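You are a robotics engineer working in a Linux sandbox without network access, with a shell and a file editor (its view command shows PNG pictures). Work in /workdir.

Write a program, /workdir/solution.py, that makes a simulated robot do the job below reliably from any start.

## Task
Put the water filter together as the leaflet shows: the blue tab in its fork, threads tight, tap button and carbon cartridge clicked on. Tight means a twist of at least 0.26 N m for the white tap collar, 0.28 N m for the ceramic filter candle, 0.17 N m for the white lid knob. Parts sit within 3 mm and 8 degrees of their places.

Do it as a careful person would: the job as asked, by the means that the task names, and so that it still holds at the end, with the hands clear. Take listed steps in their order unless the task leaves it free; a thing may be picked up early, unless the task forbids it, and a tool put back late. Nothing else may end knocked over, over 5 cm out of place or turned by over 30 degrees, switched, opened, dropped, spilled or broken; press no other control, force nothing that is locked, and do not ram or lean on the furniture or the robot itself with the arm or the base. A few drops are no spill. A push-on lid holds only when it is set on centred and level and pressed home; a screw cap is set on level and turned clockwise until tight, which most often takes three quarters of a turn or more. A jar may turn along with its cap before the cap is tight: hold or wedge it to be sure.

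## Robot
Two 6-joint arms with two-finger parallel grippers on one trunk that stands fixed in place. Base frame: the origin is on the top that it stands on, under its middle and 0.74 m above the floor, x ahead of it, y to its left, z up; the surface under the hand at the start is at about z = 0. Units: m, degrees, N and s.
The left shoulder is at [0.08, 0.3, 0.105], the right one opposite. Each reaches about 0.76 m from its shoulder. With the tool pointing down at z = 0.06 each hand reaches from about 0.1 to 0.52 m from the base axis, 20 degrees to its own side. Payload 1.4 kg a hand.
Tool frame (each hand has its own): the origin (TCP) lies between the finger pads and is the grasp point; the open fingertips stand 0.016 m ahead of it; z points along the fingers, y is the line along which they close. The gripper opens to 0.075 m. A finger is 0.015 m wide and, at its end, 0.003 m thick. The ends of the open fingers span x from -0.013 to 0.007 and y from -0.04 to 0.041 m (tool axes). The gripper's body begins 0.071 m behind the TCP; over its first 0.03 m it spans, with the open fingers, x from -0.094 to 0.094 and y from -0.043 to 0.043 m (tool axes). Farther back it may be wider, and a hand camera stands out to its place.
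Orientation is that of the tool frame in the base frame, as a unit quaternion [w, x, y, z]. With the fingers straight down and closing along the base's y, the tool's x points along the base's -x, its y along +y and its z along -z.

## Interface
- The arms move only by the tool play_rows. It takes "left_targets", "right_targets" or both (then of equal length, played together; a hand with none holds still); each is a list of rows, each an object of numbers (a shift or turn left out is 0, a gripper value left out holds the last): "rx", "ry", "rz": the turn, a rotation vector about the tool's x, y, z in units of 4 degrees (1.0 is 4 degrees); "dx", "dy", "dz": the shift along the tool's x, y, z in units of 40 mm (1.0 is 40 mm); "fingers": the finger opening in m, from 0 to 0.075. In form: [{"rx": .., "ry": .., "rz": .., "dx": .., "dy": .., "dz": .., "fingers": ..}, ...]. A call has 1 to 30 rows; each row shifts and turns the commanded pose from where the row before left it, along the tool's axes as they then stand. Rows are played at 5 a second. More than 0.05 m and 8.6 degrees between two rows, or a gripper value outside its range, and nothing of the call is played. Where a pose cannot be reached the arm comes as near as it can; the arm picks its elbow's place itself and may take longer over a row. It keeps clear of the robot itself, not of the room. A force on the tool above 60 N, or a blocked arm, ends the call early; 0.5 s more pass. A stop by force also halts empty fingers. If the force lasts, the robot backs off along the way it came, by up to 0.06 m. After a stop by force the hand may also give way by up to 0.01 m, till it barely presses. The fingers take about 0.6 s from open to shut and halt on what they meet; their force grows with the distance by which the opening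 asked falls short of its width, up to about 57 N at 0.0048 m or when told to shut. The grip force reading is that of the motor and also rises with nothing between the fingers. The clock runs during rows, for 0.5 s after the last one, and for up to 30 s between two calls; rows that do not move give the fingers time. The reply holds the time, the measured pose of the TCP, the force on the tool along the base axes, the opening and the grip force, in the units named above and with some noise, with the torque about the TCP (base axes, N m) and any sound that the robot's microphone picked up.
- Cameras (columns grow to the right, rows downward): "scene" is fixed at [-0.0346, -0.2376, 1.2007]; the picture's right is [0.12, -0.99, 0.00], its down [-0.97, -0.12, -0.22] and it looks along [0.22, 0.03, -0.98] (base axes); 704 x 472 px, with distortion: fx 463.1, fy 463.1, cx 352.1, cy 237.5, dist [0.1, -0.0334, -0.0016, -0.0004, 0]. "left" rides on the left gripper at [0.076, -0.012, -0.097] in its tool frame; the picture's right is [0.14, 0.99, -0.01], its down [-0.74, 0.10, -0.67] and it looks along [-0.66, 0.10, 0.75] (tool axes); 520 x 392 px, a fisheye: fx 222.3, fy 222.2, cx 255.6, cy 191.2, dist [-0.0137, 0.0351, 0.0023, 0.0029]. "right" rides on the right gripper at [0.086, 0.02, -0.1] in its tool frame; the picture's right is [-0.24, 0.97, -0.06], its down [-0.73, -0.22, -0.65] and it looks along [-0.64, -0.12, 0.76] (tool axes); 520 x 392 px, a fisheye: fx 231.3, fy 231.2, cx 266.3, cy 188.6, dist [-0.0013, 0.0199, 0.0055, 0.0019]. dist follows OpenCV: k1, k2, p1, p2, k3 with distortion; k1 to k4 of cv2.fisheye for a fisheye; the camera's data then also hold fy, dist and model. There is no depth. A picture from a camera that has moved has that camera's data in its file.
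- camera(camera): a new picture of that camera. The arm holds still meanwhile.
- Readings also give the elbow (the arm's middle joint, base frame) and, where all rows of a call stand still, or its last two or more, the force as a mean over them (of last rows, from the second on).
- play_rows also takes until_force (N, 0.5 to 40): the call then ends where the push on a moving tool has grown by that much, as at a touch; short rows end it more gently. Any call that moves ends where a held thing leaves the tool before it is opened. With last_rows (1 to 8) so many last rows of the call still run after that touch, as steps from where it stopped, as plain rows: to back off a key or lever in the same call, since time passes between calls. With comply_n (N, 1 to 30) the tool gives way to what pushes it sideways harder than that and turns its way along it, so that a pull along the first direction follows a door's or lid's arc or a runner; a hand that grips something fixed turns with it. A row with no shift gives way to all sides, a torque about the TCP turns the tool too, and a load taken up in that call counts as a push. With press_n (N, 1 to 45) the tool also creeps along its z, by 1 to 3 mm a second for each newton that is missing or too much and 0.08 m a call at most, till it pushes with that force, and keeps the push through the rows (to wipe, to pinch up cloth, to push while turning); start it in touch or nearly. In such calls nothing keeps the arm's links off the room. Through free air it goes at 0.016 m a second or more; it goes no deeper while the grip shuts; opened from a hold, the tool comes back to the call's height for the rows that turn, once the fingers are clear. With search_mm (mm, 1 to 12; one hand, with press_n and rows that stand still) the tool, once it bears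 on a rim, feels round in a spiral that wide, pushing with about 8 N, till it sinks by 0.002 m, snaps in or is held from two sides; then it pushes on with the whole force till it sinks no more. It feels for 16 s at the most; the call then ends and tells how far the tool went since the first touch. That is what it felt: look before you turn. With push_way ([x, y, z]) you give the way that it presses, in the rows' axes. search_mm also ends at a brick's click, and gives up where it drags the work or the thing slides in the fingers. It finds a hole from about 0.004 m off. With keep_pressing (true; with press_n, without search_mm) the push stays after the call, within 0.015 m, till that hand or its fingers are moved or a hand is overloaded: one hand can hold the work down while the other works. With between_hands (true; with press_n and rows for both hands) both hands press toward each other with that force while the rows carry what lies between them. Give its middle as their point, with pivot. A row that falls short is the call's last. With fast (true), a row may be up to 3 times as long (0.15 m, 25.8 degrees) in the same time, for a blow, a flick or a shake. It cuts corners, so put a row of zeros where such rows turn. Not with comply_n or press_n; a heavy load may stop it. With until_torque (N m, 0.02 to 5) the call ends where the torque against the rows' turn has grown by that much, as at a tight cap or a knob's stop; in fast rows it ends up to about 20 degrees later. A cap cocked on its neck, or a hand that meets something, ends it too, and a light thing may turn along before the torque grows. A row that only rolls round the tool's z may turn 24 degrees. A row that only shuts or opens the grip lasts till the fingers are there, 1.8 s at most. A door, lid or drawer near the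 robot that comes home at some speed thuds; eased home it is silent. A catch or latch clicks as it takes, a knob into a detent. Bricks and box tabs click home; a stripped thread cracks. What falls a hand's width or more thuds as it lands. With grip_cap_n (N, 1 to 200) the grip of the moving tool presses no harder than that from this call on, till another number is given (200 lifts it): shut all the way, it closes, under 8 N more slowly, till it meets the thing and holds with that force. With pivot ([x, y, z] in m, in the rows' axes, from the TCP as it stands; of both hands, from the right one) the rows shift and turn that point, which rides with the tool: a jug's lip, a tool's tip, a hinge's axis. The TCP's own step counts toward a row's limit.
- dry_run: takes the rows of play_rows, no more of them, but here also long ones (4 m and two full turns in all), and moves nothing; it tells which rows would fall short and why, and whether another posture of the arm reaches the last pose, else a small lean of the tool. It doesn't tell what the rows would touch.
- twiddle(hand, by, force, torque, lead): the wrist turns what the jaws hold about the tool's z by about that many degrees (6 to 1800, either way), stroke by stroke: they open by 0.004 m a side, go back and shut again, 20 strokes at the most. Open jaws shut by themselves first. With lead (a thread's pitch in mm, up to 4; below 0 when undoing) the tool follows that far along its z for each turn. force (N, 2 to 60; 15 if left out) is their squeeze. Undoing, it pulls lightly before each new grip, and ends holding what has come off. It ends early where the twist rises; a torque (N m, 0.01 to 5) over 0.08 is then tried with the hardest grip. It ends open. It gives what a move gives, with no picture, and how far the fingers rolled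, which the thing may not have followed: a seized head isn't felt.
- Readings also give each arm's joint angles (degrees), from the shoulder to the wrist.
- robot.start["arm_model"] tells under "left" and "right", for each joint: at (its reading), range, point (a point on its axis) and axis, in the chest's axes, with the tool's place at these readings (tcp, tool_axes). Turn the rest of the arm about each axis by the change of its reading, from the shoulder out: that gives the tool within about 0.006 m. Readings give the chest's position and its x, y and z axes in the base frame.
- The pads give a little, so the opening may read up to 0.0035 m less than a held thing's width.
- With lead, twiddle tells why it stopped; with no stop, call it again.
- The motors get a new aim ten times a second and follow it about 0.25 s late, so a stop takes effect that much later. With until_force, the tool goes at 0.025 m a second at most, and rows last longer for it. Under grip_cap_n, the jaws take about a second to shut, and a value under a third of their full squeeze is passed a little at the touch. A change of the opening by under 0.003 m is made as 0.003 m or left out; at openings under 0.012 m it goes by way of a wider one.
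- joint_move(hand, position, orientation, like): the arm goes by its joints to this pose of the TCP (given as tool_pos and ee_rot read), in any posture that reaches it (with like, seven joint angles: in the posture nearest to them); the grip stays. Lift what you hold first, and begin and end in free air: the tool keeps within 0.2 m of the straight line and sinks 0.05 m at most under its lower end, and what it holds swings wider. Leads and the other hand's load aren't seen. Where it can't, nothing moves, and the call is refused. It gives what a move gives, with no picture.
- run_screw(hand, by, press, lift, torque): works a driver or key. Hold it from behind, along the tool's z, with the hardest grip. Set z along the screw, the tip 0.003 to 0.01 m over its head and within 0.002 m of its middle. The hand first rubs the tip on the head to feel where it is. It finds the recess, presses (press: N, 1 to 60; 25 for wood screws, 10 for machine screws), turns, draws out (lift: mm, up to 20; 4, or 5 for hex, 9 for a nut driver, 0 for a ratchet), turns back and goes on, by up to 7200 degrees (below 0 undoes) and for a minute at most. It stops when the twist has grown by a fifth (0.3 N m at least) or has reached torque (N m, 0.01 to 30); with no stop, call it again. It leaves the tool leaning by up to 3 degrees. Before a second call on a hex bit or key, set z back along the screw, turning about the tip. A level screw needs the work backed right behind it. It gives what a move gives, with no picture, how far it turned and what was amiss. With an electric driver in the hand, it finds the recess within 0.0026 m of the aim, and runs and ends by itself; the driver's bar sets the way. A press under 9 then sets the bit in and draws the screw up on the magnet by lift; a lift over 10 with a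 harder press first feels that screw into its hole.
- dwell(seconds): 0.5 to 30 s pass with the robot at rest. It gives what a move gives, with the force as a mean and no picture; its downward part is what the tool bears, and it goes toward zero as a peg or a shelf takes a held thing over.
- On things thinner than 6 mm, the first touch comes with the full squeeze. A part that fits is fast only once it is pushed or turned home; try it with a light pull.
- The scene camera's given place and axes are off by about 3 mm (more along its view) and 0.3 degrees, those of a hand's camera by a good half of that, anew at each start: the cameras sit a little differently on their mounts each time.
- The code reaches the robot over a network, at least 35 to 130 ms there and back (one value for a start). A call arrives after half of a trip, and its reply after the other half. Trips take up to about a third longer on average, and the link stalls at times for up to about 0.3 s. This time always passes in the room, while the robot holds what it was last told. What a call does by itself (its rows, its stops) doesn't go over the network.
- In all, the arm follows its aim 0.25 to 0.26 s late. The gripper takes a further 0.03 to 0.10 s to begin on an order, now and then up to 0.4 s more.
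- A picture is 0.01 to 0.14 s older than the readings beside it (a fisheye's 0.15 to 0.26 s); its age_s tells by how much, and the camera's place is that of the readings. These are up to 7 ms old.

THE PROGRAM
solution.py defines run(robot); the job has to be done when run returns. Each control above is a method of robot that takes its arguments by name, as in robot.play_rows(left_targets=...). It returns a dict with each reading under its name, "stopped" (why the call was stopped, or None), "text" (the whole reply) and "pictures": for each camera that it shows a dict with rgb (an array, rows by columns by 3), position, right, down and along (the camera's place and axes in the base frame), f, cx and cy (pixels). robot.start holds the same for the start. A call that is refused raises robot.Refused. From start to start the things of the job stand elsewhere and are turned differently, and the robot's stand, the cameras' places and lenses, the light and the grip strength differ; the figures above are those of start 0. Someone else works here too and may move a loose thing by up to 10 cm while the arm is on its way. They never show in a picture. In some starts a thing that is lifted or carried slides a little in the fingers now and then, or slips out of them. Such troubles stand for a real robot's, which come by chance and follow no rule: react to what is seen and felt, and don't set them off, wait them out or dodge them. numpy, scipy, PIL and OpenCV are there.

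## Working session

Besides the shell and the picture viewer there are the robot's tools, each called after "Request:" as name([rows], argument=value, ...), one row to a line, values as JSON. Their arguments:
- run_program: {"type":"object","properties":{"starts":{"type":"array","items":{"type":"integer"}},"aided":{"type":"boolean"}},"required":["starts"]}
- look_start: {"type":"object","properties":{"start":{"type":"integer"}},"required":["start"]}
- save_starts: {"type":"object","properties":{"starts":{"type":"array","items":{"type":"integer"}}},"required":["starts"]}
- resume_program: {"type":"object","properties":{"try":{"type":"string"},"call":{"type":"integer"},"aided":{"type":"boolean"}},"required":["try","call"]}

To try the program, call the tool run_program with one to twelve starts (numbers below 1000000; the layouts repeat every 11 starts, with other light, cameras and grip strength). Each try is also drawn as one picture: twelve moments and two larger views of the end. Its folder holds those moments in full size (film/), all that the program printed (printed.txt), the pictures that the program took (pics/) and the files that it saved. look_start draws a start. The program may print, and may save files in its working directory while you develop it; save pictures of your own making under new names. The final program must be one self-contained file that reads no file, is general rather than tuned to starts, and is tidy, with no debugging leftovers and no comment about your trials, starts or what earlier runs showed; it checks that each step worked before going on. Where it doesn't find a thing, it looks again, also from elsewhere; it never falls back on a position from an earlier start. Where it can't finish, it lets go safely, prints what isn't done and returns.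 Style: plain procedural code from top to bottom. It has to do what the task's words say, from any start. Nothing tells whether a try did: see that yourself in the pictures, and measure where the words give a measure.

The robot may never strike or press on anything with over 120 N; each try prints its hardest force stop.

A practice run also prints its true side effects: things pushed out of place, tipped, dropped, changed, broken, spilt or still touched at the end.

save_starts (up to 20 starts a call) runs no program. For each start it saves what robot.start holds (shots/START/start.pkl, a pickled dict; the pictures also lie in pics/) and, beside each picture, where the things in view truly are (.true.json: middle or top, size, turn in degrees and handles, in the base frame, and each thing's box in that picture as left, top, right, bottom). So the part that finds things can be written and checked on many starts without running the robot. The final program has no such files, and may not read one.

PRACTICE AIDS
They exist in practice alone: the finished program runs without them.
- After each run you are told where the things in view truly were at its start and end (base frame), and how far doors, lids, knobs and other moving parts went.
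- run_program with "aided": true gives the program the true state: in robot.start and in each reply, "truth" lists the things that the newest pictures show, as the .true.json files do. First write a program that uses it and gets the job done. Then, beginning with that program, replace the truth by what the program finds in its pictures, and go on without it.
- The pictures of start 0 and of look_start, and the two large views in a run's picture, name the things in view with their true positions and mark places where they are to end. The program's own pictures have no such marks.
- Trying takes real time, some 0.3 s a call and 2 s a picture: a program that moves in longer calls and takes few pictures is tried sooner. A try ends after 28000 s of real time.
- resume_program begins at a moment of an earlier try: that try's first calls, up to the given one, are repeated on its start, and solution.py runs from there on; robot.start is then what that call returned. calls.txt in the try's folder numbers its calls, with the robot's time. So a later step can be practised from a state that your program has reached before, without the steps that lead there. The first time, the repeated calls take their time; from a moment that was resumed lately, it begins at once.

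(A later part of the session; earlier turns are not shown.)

```bash
cd /workdir && cat src/i_plan.py src/i_search.py src/j_hands.py
```

```text
# ---------------------------------------------------------------- choosing an arm and a grasp

def part(seat, rim, caught, height, depth, width, tilts, squeeze, aside=0.0):
    """seat: its height in the filter; rim: the height that it has to clear on its way down; caught: it has gone
    in when it is this near its seat. The fingers pinch it at this height, depth beyond the tool's point, where it
    has this width, with this squeeze, so far aside of its axis; tilts: the hand's least, best and greatest tilt."""
    return SimpleNamespace(seat=seat, rim=rim, caught=caught, height=height, depth=depth, width=width, squeeze=squeeze,
                           tilts=np.arange(tilts[0], tilts[2] + 1.0, 4), tilt=tilts[1], aside=aside, flat=height < 5)


PARTS = {
    "seal": part(71.5, 88.7, 17, 4.3, 13, 29.8, (4, 20, 40), 8),
    "spindle": part(53.2, 88.7, 28, 52, 10.5, 9.6, (0, 20, 52), 25),
    "collar": part(77.8, 113.4, 16.3, 11, 10, 31.6, (0, 20, 40), 40),
    "button": part(104, 113.4, 7, 8, 10, 26.8, (0, 20, 40), 40),
    "mineral": part(46.5, 54.7, 6.4, 24, 9, 54.6, (-8, 10, 32), 40),
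    "carbon": part(76.6, 85.8, 11.5, 18, 7, 53.6, (-8, 10, 32), 40),
    "deck": part(112.9, 127.5, 2.5, 33, 6, 16.8, (12, 30, 60), 57),
    "washer": part(132.2, 152, 11, 4.3, 13, 33.6, (8, 25, 44), 7),
    "candle": part(138, 154.2, 13, 55, 4, 37.4, (58, 64, 86), 40),
    "candle's top": part(138, 231, 0, 90, 8, 28.4, (20, 45, 68), 57),
    "sleeve": part(131.3, 231, 70, 55, 6, 45.8, (32, 45, 68), 8),
    "base's wall": part(0, 119.6, 0, 110, 7, 1.8, (8, 40, 76), 30, 82.9),
    "tank": part(125.2, 231, 2.7, 107, 7, 2.1, (36, 55, 72), 57, 82.3),
    "lid": part(234.7, 241.6, 2.7, 29, 10, 23, (24, 40, 60), 57),
    "knob": part(269.8, 281.2, 11, 21, 8, 34.6, (28, 45, 60), 40),
}
TURNS = np.arange(-180.0, 180.0, 10.0)
ROLLS = np.array([0.0, -12, 12, -24, 24])  # the turns of a grasp round a part that lies
HOVER = 36.0  # the hand looks at a thing from this far above its grasp


def grasp_of(kind, pose, turn, tilt, way=0):
    """The tool pose for this grasp; a stack of them for an array of turns.
    way: how the hand is turned against a part that does not stand; 180 takes the other side of a wall."""
    spec = PARTS[kind]
    height = spec.height + np.clip(tilt - 48, 0, 7) * (kind in ("deck", "lid"))  # keeps the camera off the table
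    pinch = pose @ shift(z=height) @ spin("z", turn) @ spin("x", 0 if spec.aside else way)
    pinch = pinch @ shift(y=-spec.aside if way else spec.aside) @ grow(1 / size_of(pose))
    toward_corner = -2 if kind == "spindle" else 0.35 * spec.depth * np.clip(tilt / (45 if spec.flat else 15), -1, 1)
    hand = pinch @ spin("y", -tilt) @ DOWN @ shift(-toward_corner, 0, -spec.depth)
    hand[..., :3, 3] -= lies(pose) * np.abs(turn)[..., None] * (16 - spec.depth) / 38 * hand[..., :3, 2]
    return hand


def open_width(kind, way=0):
    return min(PARTS[kind].width * cell.size + (30 if way % 180 else 16), 75.0)


def merits(arm, tools, lifts, opening, around, place=None):
    """How good each tool pose is, reached from so far above; -inf where it does not do.
    From up there, the hand's camera should see the place."""
    joints = np.array([joints_for(arm, shift(z=lift) @ tools) for lift in lifts])
    margin = joint_margin(joints).min(0)
    able, gap = margin > 2, np.full(margin.shape, ROOM)
    around = around + placed(ELBOW_ROOM, links(other(arm), joints_of(other(arm), parked(other(arm))))[0])
    for level in joints:
        if able.any():
            gap[able] = np.minimum(gap[able], clearance(arm, level[able], opening, around))
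            able &= gap > 1.5
    merit = np.minimum(gap, 12) + 0.6 * np.minimum(margin, 14) - 0.025 * norm(joints[0, ..., 4:] - (90, 0))
    for posture, within, cost in arm.shunned:
        merit -= np.where(np.abs(joints - posture).max(-1).min(0) < within, cost, 0)
    if place is not None and able.any():
        cameras = (tools[able] @ arm.mount)[:, :3, 3] + lifts[-1] * UP
        merit[able] -= 8 * sum(hidden(around, cameras, place + corner, 999) for corner in circle(10, 8, 3))
    return np.where(able, merit, -np.inf)


def stroke_merits(merit):
    """For each turn (last axis), how good the clockwise stroke that begins there is, and how far it can go."""
    following = np.minimum.accumulate([np.roll(merit, k, -1) for k in range(13)])
    worth = np.moveaxis(np.minimum(following, 3 * following - 26), 0, -1)[..., 3:] + 1.2 * np.arange(3, 13) - 12
    return worth.max(-1), 10.0 * (worth.argmax(-1) + 3)


def grasps(thing, pose, lifts, tilts, ways, turns):
    """The merits of the grasps of the thing at this pose, by arm, way, tilt and turn."""
    around, place, found = obstacles(thing), place_of(thing.kind, pose), []
    place = place if place[2] < cell.errors[TABLE] + 30 and thing.kind in LEANS else None
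    for way in ways:
        tools, opening = np.array([grasp_of(thing.kind, pose, turns, tilt, way) for tilt in tilts]), open_width(thing.kind, way)
        found.append([merits(arm, tools, lifts, opening, around, place) - 5 * bool(way % 180) for arm in cell.arms])
    return np.swapaxes(found, 0, 1) - 0.03 * turns ** 2 * lies(pose)


def choices(kind, pose, seated=False):
    """The tilts, ways and turns with which a part may be picked up; fewer if it is to be seated with that grasp."""
    spec, stands = PARTS[kind], lean(pose) < 45
    if stands:
        return spec.tilts if seated else np.r_[-40.0:48:4, 48:65:2], (0, 180) if spec.aside else (0,), TURNS
    if seated:
        return np.arange(max(spec.tilts[0], 46), 87, 4), (0,), ROLLS
    if lies(pose):
        return np.r_[40.0:58:3, 58:125:6, 128:141:3], (0, 180, 24, -24, 156, 204), ROLLS
    return np.r_[-44.0:-24:3, 10, 25:47:3], (180,), TURNS


def pick_lifts(kind, pose):
    """The heights above its grasp at which the hand has to be clear; the fingertips may touch what the part rests on."""
    return 6 * (place_of(kind, pose)[2] > cell.errors[TABLE] + 6), HOVER


def planner(thing, pick, put, seated):
    """A function that gives the best plan to carry the thing with one grasp from the pose pick to the pose put.
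    With seated, put is the thing's seat and the function takes another pose like pick; else one like put."""
    spec, (tilts, ways, pick_turns) = PARTS[thing.kind], choices(thing.kind, pick, seated)
    put_turns, ways = (ROLLS[:1], ways) if lies(put) else (TURNS, ways[:2])
    top = (spec.rim - spec.seat) * cell.size + 14
    lifts = (top, top + 10) if thing.kind == "seal" else (3, top / 2, top)  # the seal is let go on top of the neck
    at_known = (grasps(thing, put, lifts, tilts, ways, put_turns) if seated
                else grasps(thing, pick, pick_lifts(thing.kind, pick), tilts, ways, pick_turns))
    at_known, strokes = stroke_merits(at_known) if seated and thing.kind in TWISTS else (at_known, None)
    able = at_known > -np.inf
    some = np.ix_((0, 1), able.any((0, 2, 3)), able.any((0, 1, 3)))
    ways, tilts, at_known = np.array(ways)[some[1].ravel()], tilts[some[2].ravel()], at_known[some]

    def plan(pose):
        at_pose = grasps(thing, pose, pick_lifts(thing.kind, pose), tilts, ways, pick_turns if seated else put_turns)
        picks, puts = (at_pose, at_known) if seated else (at_known, at_pose)
        picks, puts = picks[..., :, None], puts[..., None, :]
        merit = np.minimum(picks, puts) + 0.2 * picks + 0.5 * puts - 0.12 * np.abs(tilts - spec.tilt)[:, None, None].clip(0, 40)
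        if thing.kind == "deck":
            merit = np.where(np.eye(len(TURNS), dtype=bool), merit, -np.inf)
        arm, way, tilt, i, j = np.unravel_index(merit.argmax(), merit.shape)
        if merit.max() > -np.inf:
            return SimpleNamespace(arm=cell.arms[arm], way=ways[way], tilt=tilts[tilt], pick=pick_turns[i], put=put_turns[j],
                                   stroke=strokes is not None and strokes[some][arm, way, tilt, j], merit=merit.max())

    return plan if able.any() else lambda pose: None


def free_places(thing, angle=None, away_from=()):
    """Poses on the bare table where the thing could be set down, leaning by the angle or as it does now:
    between the arms, or away from these things."""
    if angle is None:
        angle = min(LEANS.get(thing.kind, (0,)), key=lambda angle: abs(angle - lean(thing.pose)))
    radius, _, height = thing.shape[0]["high"]
    radius = (np.hypot(radius, height / 2) if angle % 180 else 100 if thing.kind == "deck" else radius) * cell.size
    bare = cv2.distanceTransform(np.uint8(cell.bare), cv2.DIST_L2, 5)[::10, ::10] * PITCH
    places = MAP[::10, ::10] + cell.errors[TABLE] * UP
    others = [it for it in cell.things if it is not thing]
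    gaps = [norm(places[..., :2] - footprint(it)[0]) - footprint(it)[1] - 30 * (lies(it.pose) or it is cell.base) for it in others]
    room = np.min([bare] + gaps + [distances(STAND, places + 20 * UP, 200.0)], 0) - radius
    reach = np.max([norm(places - arm.foot[:3, 3]) for arm in cell.arms], 0)
    reach = -np.min([norm(places - it.pose[:3, 3]) for it in away_from], 0).clip(0, 400) if away_from else reach
    able = (room > 14) & (places[..., 0] > 120) & (distances(cell.table_top, places) < -radius / 2)
    merit = np.where(able, np.minimum(room, 60) - 0.3 * reach, -np.inf)
    while merit.max() > -np.inf:
        place = places[np.unravel_index(merit.argmax(), merit.shape)]
        merit[norm(places - place) < 55] = -np.inf
        for turn in range(0, 360, 45) if angle % 180 or thing.kind == "deck" else (0,):
            yield resting(thing.kind, place, turn, angle)


def stopovers(thing, goal, angle):
    """Ways to the goal by a place where the thing is set down, leaning by the angle or as it does now:
    each its merit, the thing, the first plan and that place. For a part on its head, the first plan is enough."""
    best = -np.inf
    for count, pose in enumerate(free_places(thing, angle)):
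        if not count:
            from_here, to_goal = planner(thing, thing.pose, pose, False), planner(thing, pose, goal, True)
        first = from_here(pose)
        second = first and (to_goal(pose) or lean(thing.pose) > 135 and SimpleNamespace(merit=0))
        if second:
            merit = 0.6 * min(first.merit, second.merit) + 0.2 * (first.merit + second.merit) - 8
            best = max(best, merit)
            yield merit, thing, first, pose
        if count > 200 or best + count / 6 > 20:
            break


def clearing(thing):
    """The move of a neighbour that is in the way of the hand: that neighbour, the plan and its new place; or None."""
    def ease():
        return max(grasps(thing, thing.pose, pick_lifts(thing.kind, thing.pose), *choices(thing.kind, thing.pose)).max(), 0)

    hindered, others = ease(), [it for it in cell.things if it is not thing and it is not cell.base and not it.stopovers]
    for neighbour in sorted(others, key=lambda it: norm(footprint(it)[0] - footprint(thing)[0]) - footprint(it)[1])[:4]:
        cell.things.remove(neighbour)
        helps = ease() > hindered + 4
        cell.things.append(neighbour)
        from_here = helps and planner(neighbour, neighbour.pose, neighbour.pose, False)
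        for pose in free_places(neighbour, None, (thing, cell.base)) if helps else ():
            if (plan := from_here(pose)) and plan.merit > 20:
                return neighbour, plan, pose


def next_carry(kind, goal):
    """The best next move to get a part of this kind to the goal: a thing, and the plan and the stopover if there are any.
    Parts that are hard to get at are fetched out first, while the filter is still low."""
    ways = []
    for thing in [thing for thing in cell.things if thing.kind == kind]:
        if lies(thing.pose) and PARTS[kind].flat:
            continue
        plan = lean(thing.pose) < 135 and planner(thing, thing.pose, goal, True)(thing.pose)
        options = [(plan.merit, thing, plan, None)] if plan else []
        if thing.stopovers < 4 and not (plan and plan.merit > 15):
            stand_up = lies(thing.pose) and kind not in ("spindle", "candle")
            options += stopovers(thing, goal, 104) if lean(thing.pose) > 135 else stopovers(thing, goal, 0) if stand_up else []
            options += [] if options and lean(thing.pose) > 135 else stopovers(thing, goal, None)
        if all(way[2].merit < 8 for way in options) and (way := clearing(thing)):
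            return way
        ways += sorted(options, key=lambda way: way[0])[-1:]
    if not ways:
        return thing, None, None
    return max(ways, key=lambda way: way[0] + 100 * (way[3] is not None and way[2].merit < 18))[1:]


def best_drag(thing):
    """The best way to drag a small part into the open with shut fingers on its top: the arm, the tool's pose
    against the part's place, and the shift; or None."""
    around, points, place = obstacles(thing), apply(thing.pose, skin(thing.shape)), place_of(thing.kind, thing.pose)
    hands = np.concatenate([tool_at((points[:, 2].max() - place[2] - 3) * UP, TURNS[::2], tilt) @ spin("z", roll) @ shift(-4, 0, -16)
                            for tilt in (5, 20, 35, 50, 65) for roll in (0, -45, 45, -90, 90)])

    def room(way):
        across = 0.5 * abs(way @ thing.pose[:3, 2]) * PARTS[thing.kind].flat  # a ring on its edge is tipped over
        nearer = -0.1 * max(norm(place + way - arm.foot[:3, 3]) for arm in cell.arms)
        return sum(distances(around, points + share * way).min() for share in (0.15, 0.3, 0.5, 1)) + across + nearer

    found = []
    for way in sorted(circle(55, 0, 24), key=room)[-9:]:
        for arm in cell.arms:
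            merit = np.min([merits(arm, shift(*place + share * way) @ hands, (2, 20), 0, around) for share in (0, 0.5, 1)], 0)
            merit += 0.15 * room(way) - 8 * hands[:, 2, 2]
            found.append((merit.max(), arm, hands[merit.argmax()], way))
    merit, *best = max(found, key=lambda each: each[0])
    return best if merit > -np.inf and thing.shape[0]["high"][0] < 60 else None


def best_hand(tools, tilts, lifts, opening, strokes):
    """The best arm, tilt and turn for work at the tool poses tools(turn, tilt), and how far it can turn from there."""
    found, around = [], obstacles(cell.base) + placed(cell.built, cell.base.pose)
    for arm in cell.arms:
        near = norm(true_tool(arm)[:3, 3] - tools(0, tilts[0])[:3, 3]) < 120
        merit = merits(arm, np.array([tools(TURNS, tilt) for tilt in tilts]), lifts, opening, around)
        merit, stroke = stroke_merits(merit) if strokes else (merit, np.zeros(merit.shape))
        merit += 5 * near - 0.1 * np.abs(np.array(tilts) - 20)[:, None]
        i, j = np.unravel_index(merit.argmax(), merit.shape)
        found.append((merit[i, j], arm, tilts[i], TURNS[j], stroke[i, j]))
    best = max(found, key=lambda each: each[0])
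    if best[0] == -np.inf:
        raise Trouble("no hand gets there")
    return best[1:]


def seat_of(kind, stud=0):
    """Where a part belongs, in the base's axes."""
    if kind in ("seal", "spindle", "collar", "button"):
        return shift(0, TAP_Y, PARTS[kind].seat)
    if kind in ("washer", "candle", "sleeve"):
        return shift(*cell.studs[stud], PARTS[kind].seat)
    return shift(z=PARTS[kind].seat)


# ---------------------------------------------------------------- searching for a part that has gone astray

def grounded(places):
    """The places at the height where a thing would come to rest: on the table or on a wide part."""
    heights = np.full(places.shape[:-1], cell.errors[TABLE])
    for body in sum((placed(thing.shape, thing.pose) for thing in standing()), []):
        if "corners" in body and body["high"][0] > 60 and not body["clear"]:
            size, top = size_of(body["pose"]), body["corners"][:body["corners"][:, 0].argmax() + 1]
            radii = norm(places[..., :2] - body["pose"][:2, 3]) / size
            level = body["pose"][2, 3] + size * np.interp(np.maximum(radii, 35), top[:, 0], top[:, 1])
            heights = np.where(radii < 82, np.maximum(heights, level), heights)
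    return places * (1, 1, 0) + heights[..., None] * UP


def novelty(view):
    """For each pixel of a scene view, how much it speaks for a stray part: most where something new shows,
    less where the first view was hidden, little where this one is."""
    first = cell.first_view
    small = sum((placed(thing.shape, thing.pose) for thing in standing() if thing.shape[0]["high"][0] < 60), [])
    vacated = ndimage.binary_dilation(view.valid > first.valid, iterations=3)
    comparable = (view.unhidden & first.unhidden > 0) & (view.valid == first.valid) & ~vacated
    new = changed(view) & comparable & ~silhouette(view, placed(cell.built[:1] + cell.built[2:], cell.base.pose))
    cases = [silhouette(view, small), new & ndimage.binary_dilation(view.busy, iterations=2), view.busy & vacated & (view.valid > 0),
             new | view.busy | (view.valid == 0)]
    return np.select(cases, np.float32([0, 1, 0.6, 0.1]))


def likely_places(view, signs):
    """The places where a stray part may be; first those with the most signs of it, and near the last part seen."""
    places = grounded(MAP[::2, ::2].reshape(-1, 3))
    pixels = to_pixels(view, apply(inv(view.pose), places + 6 * UP)).reshape(-1, len(MAP[0, ::2]), 2)
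    chance = sample(ndimage.gaussian_filter(signs, 4), pixels).ravel()
    able = (chance > 0.05) & (distances(STAND + cell.clutter[1:], places + 6 * UP) > 5) & (places[:, 0] > 0)
    merit = np.where(able, 900 * np.minimum(chance, 0.4 + 0.3 * chance) - norm(places - cell.last_seen), -np.inf)
    found = []
    while merit.max() > -np.inf and len(found) < 70:
        found.append(places[merit.argmax()])
        merit[norm(places - found[-1]) < 40] = -np.inf
    return np.array(found)


def look_at(place):
    """A view of the place from the hand that gets a good one, or None."""
    tools = np.concatenate([tool_at(place, TURNS[::2], tilt) @ shift(z=-back) for tilt in (-20, 0, 20, 40) for back in (70, 130, 220)])
    around, found = obstacles(), []
    for arm in cell.arms:
        cameras = (tools @ arm.mount)[:, :3, 3]
        merit = merits(arm, tools, (0,), 75, around, place) - 0.04 * norm((cameras - place) * (2, 2, 1)) - 100 * bool(arm.load)
        found.append((merit.max(), arm, tools[merit.argmax()]))
    merit, arm, tool = max(found, key=lambda each: each[0])
    with suppress(Trouble):
        if merit > -10:
            park(other(arm))
            travel(arm, tool, 75)
            return snap(arm)


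def examine(view, thing, place, doubt):
    """The best fit of the thing near the place, whichever way it rests there; or None.
    A fit counts less if it lies far off or is mostly hidden."""
    screen, fits = screen_for(view, thing), []
    for angle in LEANS.get(thing.kind, (0,)):
        turnable = angle % 180 or thing.kind == "deck"
        for turn in range(0, 360, 20 if turnable else 360):
            pose = resting(thing.kind, place, turn, angle)
            slopes = slopes_of(lambda v: offset_of(inv(pose) @ resting(thing.kind, place + (*v[:2], 0), turn + v[2], angle)), np.zeros(3))
            found = fit(view, thing.shape, pose, slopes * (doubt, doubt, 7 if turnable else 0.01), screen)
            showing, whole = (len(visible_edges(view, thing.shape, found.pose, before)[0]) for before in (screen, []))
            found.score = found.score * min(2 * showing / whole, 1) - 0.007 * found.values @ found.values
            fits += [found] if coloured(view, thing.kind, found.pose, screen) else []
    return max(fits, key=lambda found: found.score, default=None)


def search(kind, scene):
    """Looks for a part of this kind with the hands' cameras, at the places that the scene view leaves in doubt."""
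    thing, signs, most = new_thing(kind, None), novelty(scene), LEAST + 0.08
    places = likely_places(scene, signs)

    def merit(found):
        if not (found and apart(kind, found.pose)):
            return 0
        return found.score + 0.2 * sample(signs, to_pixels(scene, apply(inv(scene.pose) @ found.pose, skin(thing.shape)))[None]).mean()

    for _ in range(12):
        if most > GOOD or not len(places):
            break
        view, near = look_at(places[0]), norm(places - places[0]) < 75
        for place in places[near] if view else ():
            if most < GOOD and merit(found := examine(view, thing, place, 11)) > most - 0.05:
                place = grounded(place_of(kind, found.pose))
                if merit(found := (nearer := look_at(place)) and examine(nearer, thing, place, 5)) > most:
                    thing.pose, most = found.pose, merit(found)
        places = places[~near]
    if thing.pose is not None:
        cell.things.append(thing)
        under = distances(placed(thing.shape, thing.pose), MAP + place_of(kind, thing.pose) * UP + 3 * UP) < 14
        cell.clutter[0] = heap((cell.clutter[0]["map"] == 0) & ~under, 45)


# ---------------------------------------------------------------- picking up and setting down

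STIFFNESS = np.radians([350, 350, 350, 15, 15, 12]) * 1000  # of the joints, in N mm a degree


def push_way(arm, way=-UP):
    """This direction of the room in the axes of the arm's rows."""
    here, there = links(arm, joints_for(arm, np.array([shift(*way * step) @ true_tool(arm) for step in (0, 10)])))[3]
    step = (inv(here) @ there)[:3, 3]
    return (step / norm(step)).tolist()


def press(arm, force, rows):
    """Goes down till the hand pushes with this light force. Gives how far it sank."""
    before = true_tool(arm)[2, 3]
    play(arm, [row()] * rows, press_n=force, push_way=push_way(arm))
    return before - true_tool(arm)[2, 3]


def strain(arm, joints, point, force):
    """By how much the soft joints give at these readings, when the hand pushes on the point with this force."""
    held = apply(inv(true_tool(arm, joints)), point)
    return np.degrees(force @ slopes_of(lambda q: apply(true_tool(arm, q), held), joints)) / STIFFNESS


def bear(arm, point, force, turns, way=-UP, **options):
    """Pushes squarely on the point while the hand swings round it through these turns; the push stays on.
    The joints are sent on by as much as they give. Tells whether a torque ended the swing."""
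    joints = joints_for(arm, shift(*point) @ spin("z", np.array(turns, float)) @ shift(*-point) @ true_tool(arm))
    strained = np.clip([q + strain(arm, q, point, force * way / norm(way)) for q in joints], LOW, HIGH)
    stopped = play(arm, rows_through(arm, strained), press_n=force - 2.5, push_way=push_way(arm, way), **options)
    arm.strain = 0.0 if stopped else strained[-1] - joints[-1]
    return stopped


def lower(arm, goal, force=4):
    """Lets the hand down gently to the goal's height, or till it rests. Gives how far above the goal it ends."""
    for _ in range(6):
        left = true_tool(arm)[2, 3] - goal[2, 3]
        rows = int(np.clip(left / 2 + 3, 4, 30))
        sunk = press(arm, force, rows)
        if left - sunk < 0.5 or sunk < 0.2 * rows:
            break
    return true_tool(arm)[2, 3] - goal[2, 3]


def grip(arm, kind, slanting=False):
    set_fingers(arm, 0, 4, grip_cap_n=PARTS[kind].squeeze)
    if not (-19 if PARTS[kind].flat else -7) < arm.opening - PARTS[kind].width * cell.size < (22 if slanting else 4):
        raise Trouble(f"the fingers missed the {kind}: they stand {arm.opening:.0f} mm apart")


def go_above(thing, plan):
    """Takes the hand above its grasp, by eye. Tells whether the plan still holds there."""
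    arm, planned = plan.arm, thing.pose

    def above(height):
        return shift(z=height) @ grasp_of(thing.kind, thing.pose, plan.pick, plan.tilt, plan.way)

    park(other(arm))
    travel(arm, above(HOVER), open_width(thing.kind, plan.way))
    watch(thing, 8)
    for count in range(4):
        view, cell.last_seen = snap(arm), place_of(thing.kind, thing.pose)
        found = locate(view, thing)
        rival = not count and thing.kind in LEANS and examine(view, thing, place_of(thing.kind, thing.pose), 5 if found else 15)
        if rival and rival.score > max(GOOD - 0.05, found.score + 0.08 if found else 0):  # it rests another way
            thing.pose = rival.pose
            return False
        if not found or within_filter(thing.kind, thing.pose):
            cell.things.remove(thing)
            cell.mistaken.append(thing)
            raise Lost(f"the {thing.kind} is not where it was seen")
        off = offset_of(inv(planned) @ thing.pose)
        margin = joint_margin(joints_for(arm, np.array([above(0), above(HOVER)]))).min()
        if norm(off[:3]) > (16 if plan.merit > 20 else 6) or norm(off[3:]) > 8 or margin < 0:
            return False
        if norm(true_tool(arm)[:2, 3] - above(0)[:2, 3]) < 4:
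            break
        move(arm, above(HOVER * 0.8))
    return not barred(arm, joints_for(arm, line(true_tool(arm), above(0), 15.0)))


def take(thing, plan):
    """Goes down on the thing from above it, grips it and lifts it. For a flat thing, the fingers feel for the table."""
    arm, spec = plan.arm, PARTS[thing.kind]
    aim = grasp = grasp_of(thing.kind, thing.pose, plan.pick, plan.tilt, plan.way)
    if spec.flat and thing is not cell.loose:
        move(arm, shift(z=4) @ grasp, 8.0)
        aim = shift(z=lower(arm, shift(z=-6) @ grasp, 3) - 6) @ grasp
        if norm((true_tool(arm) - aim)[:3, 3]) > 1.2:
            hop(arm, aim)
    else:
        move(arm, grasp, 8.0)
        settle(arm, grasp @ shift(z=2 * spec.flat), 0.8)
    off = offset_of(inv(true_tool(arm)) @ aim)
    thing.hold = nudge(off * (1, 0, 1, 0, 1, 0)) @ inv(grasp) @ thing.pose @ spin("z", plan.pick)
    thing.grasped = thing.hold = thing.hold @ spin("z", -plan.pick * (thing.kind == "deck"))
    grip(arm, thing.kind, plan.way % 180)
    arm.load = thing
    rise(arm, HOVER)
    if not holds(arm):
        raise Lost(f"the {thing.kind} did not come along")


def holds(arm):
    """Whether the hand still has its load. A thin wall is not felt between the fingers, so it has to show."""
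    spec = arm.load and PARTS[arm.load.kind]
    if spec and not (check_hold(snap(arm)) if spec.aside else arm.opening > 0.3 * spec.width):
        lose(arm.load)
    return bool(arm.load)


def let_go(arm):
    squashed = arm.load and PARTS[arm.load.kind].flat
    set_fingers(arm, (PARTS[arm.load.kind].width * cell.size if squashed else arm.opening) + 13, 3)
    arm.load = None
    rise(arm, HOVER)


def set_down(arm, pose, turn):
    """Sets the load down on the table at this pose, with the hand at this turn round it."""
    thing = arm.load
    for _ in range(2):
        goal = pose @ spin("z", turn * (thing.kind != "deck")) @ inv(thing.hold)
        travel(arm, shift(z=25) @ goal)
        before = thing.hold
        check_hold(snap(arm))
        if norm(offset_of(inv(before) @ thing.hold)) < 4:
            break
    if lower(arm, shift(z=-16) @ goal) < 1:
        cell.bare &= norm((MAP - pose[:3, 3])[..., :2]) > 80
        raise Trouble(f"there is no table under the {thing.kind}")
    thing.pose, thing.stopovers = pose, thing.stopovers + 1
    let_go(arm)
    view = snap(arm)
    if lies(pose) and (found := examine(view, thing, place_of(thing.kind, pose), 10)) and found.score > LEAST:
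        thing.pose = found.pose
    watch(thing, 3)
    locate(view, thing)


def drag(thing):
    """Drags a part out of a corner, if the fingertips get there."""
    cell.last_seen, cell.mistaken = place_of(thing.kind, thing.pose), cell.mistaken + [thing]
    if not (plan := best_drag(thing)):
        return
    arm, hand, way = plan
    park(other(arm))
    travel(arm, shift(*place_of(thing.kind, thing.pose) + 20 * UP) @ hand, 0)
    watch(thing, 5)
    if locate(snap(arm), thing):
        start = shift(*place_of(thing.kind, thing.pose)) @ hand
        settle(arm, shift(z=12) @ start, 1)
        lower(arm, shift(z=-6) @ start, 2)
        path = joints_for(arm, line(true_tool(arm), shift(*way) @ true_tool(arm), 3.0))
        play(arm, rows_through(arm, path), press_n=2, push_way=push_way(arm))
        rise(arm, HOVER)


def fetch(kind, goal):
    """Picks up a part of this kind so that it can be put at the goal, by way of a stopover if need be."""
    for _ in range(12):
        if not any(thing.kind == kind for thing in cell.things):
            raise Lost(f"no {kind} is to be seen")
        thing, plan, stopover = next_carry(kind, goal)
        if not plan:
            drag(thing)
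            raise Lost(f"the {lose(thing)} lay where no hand could grip it")
        if stopover is None and not plan.arm.calibrated:
            calibrate(plan.arm)
        if go_above(thing, plan):
            take(thing, plan)
            if stopover is None:
                return plan
            set_down(plan.arm, stopover, plan.put)
    raise Trouble(f"the {kind} cannot be picked up")
```

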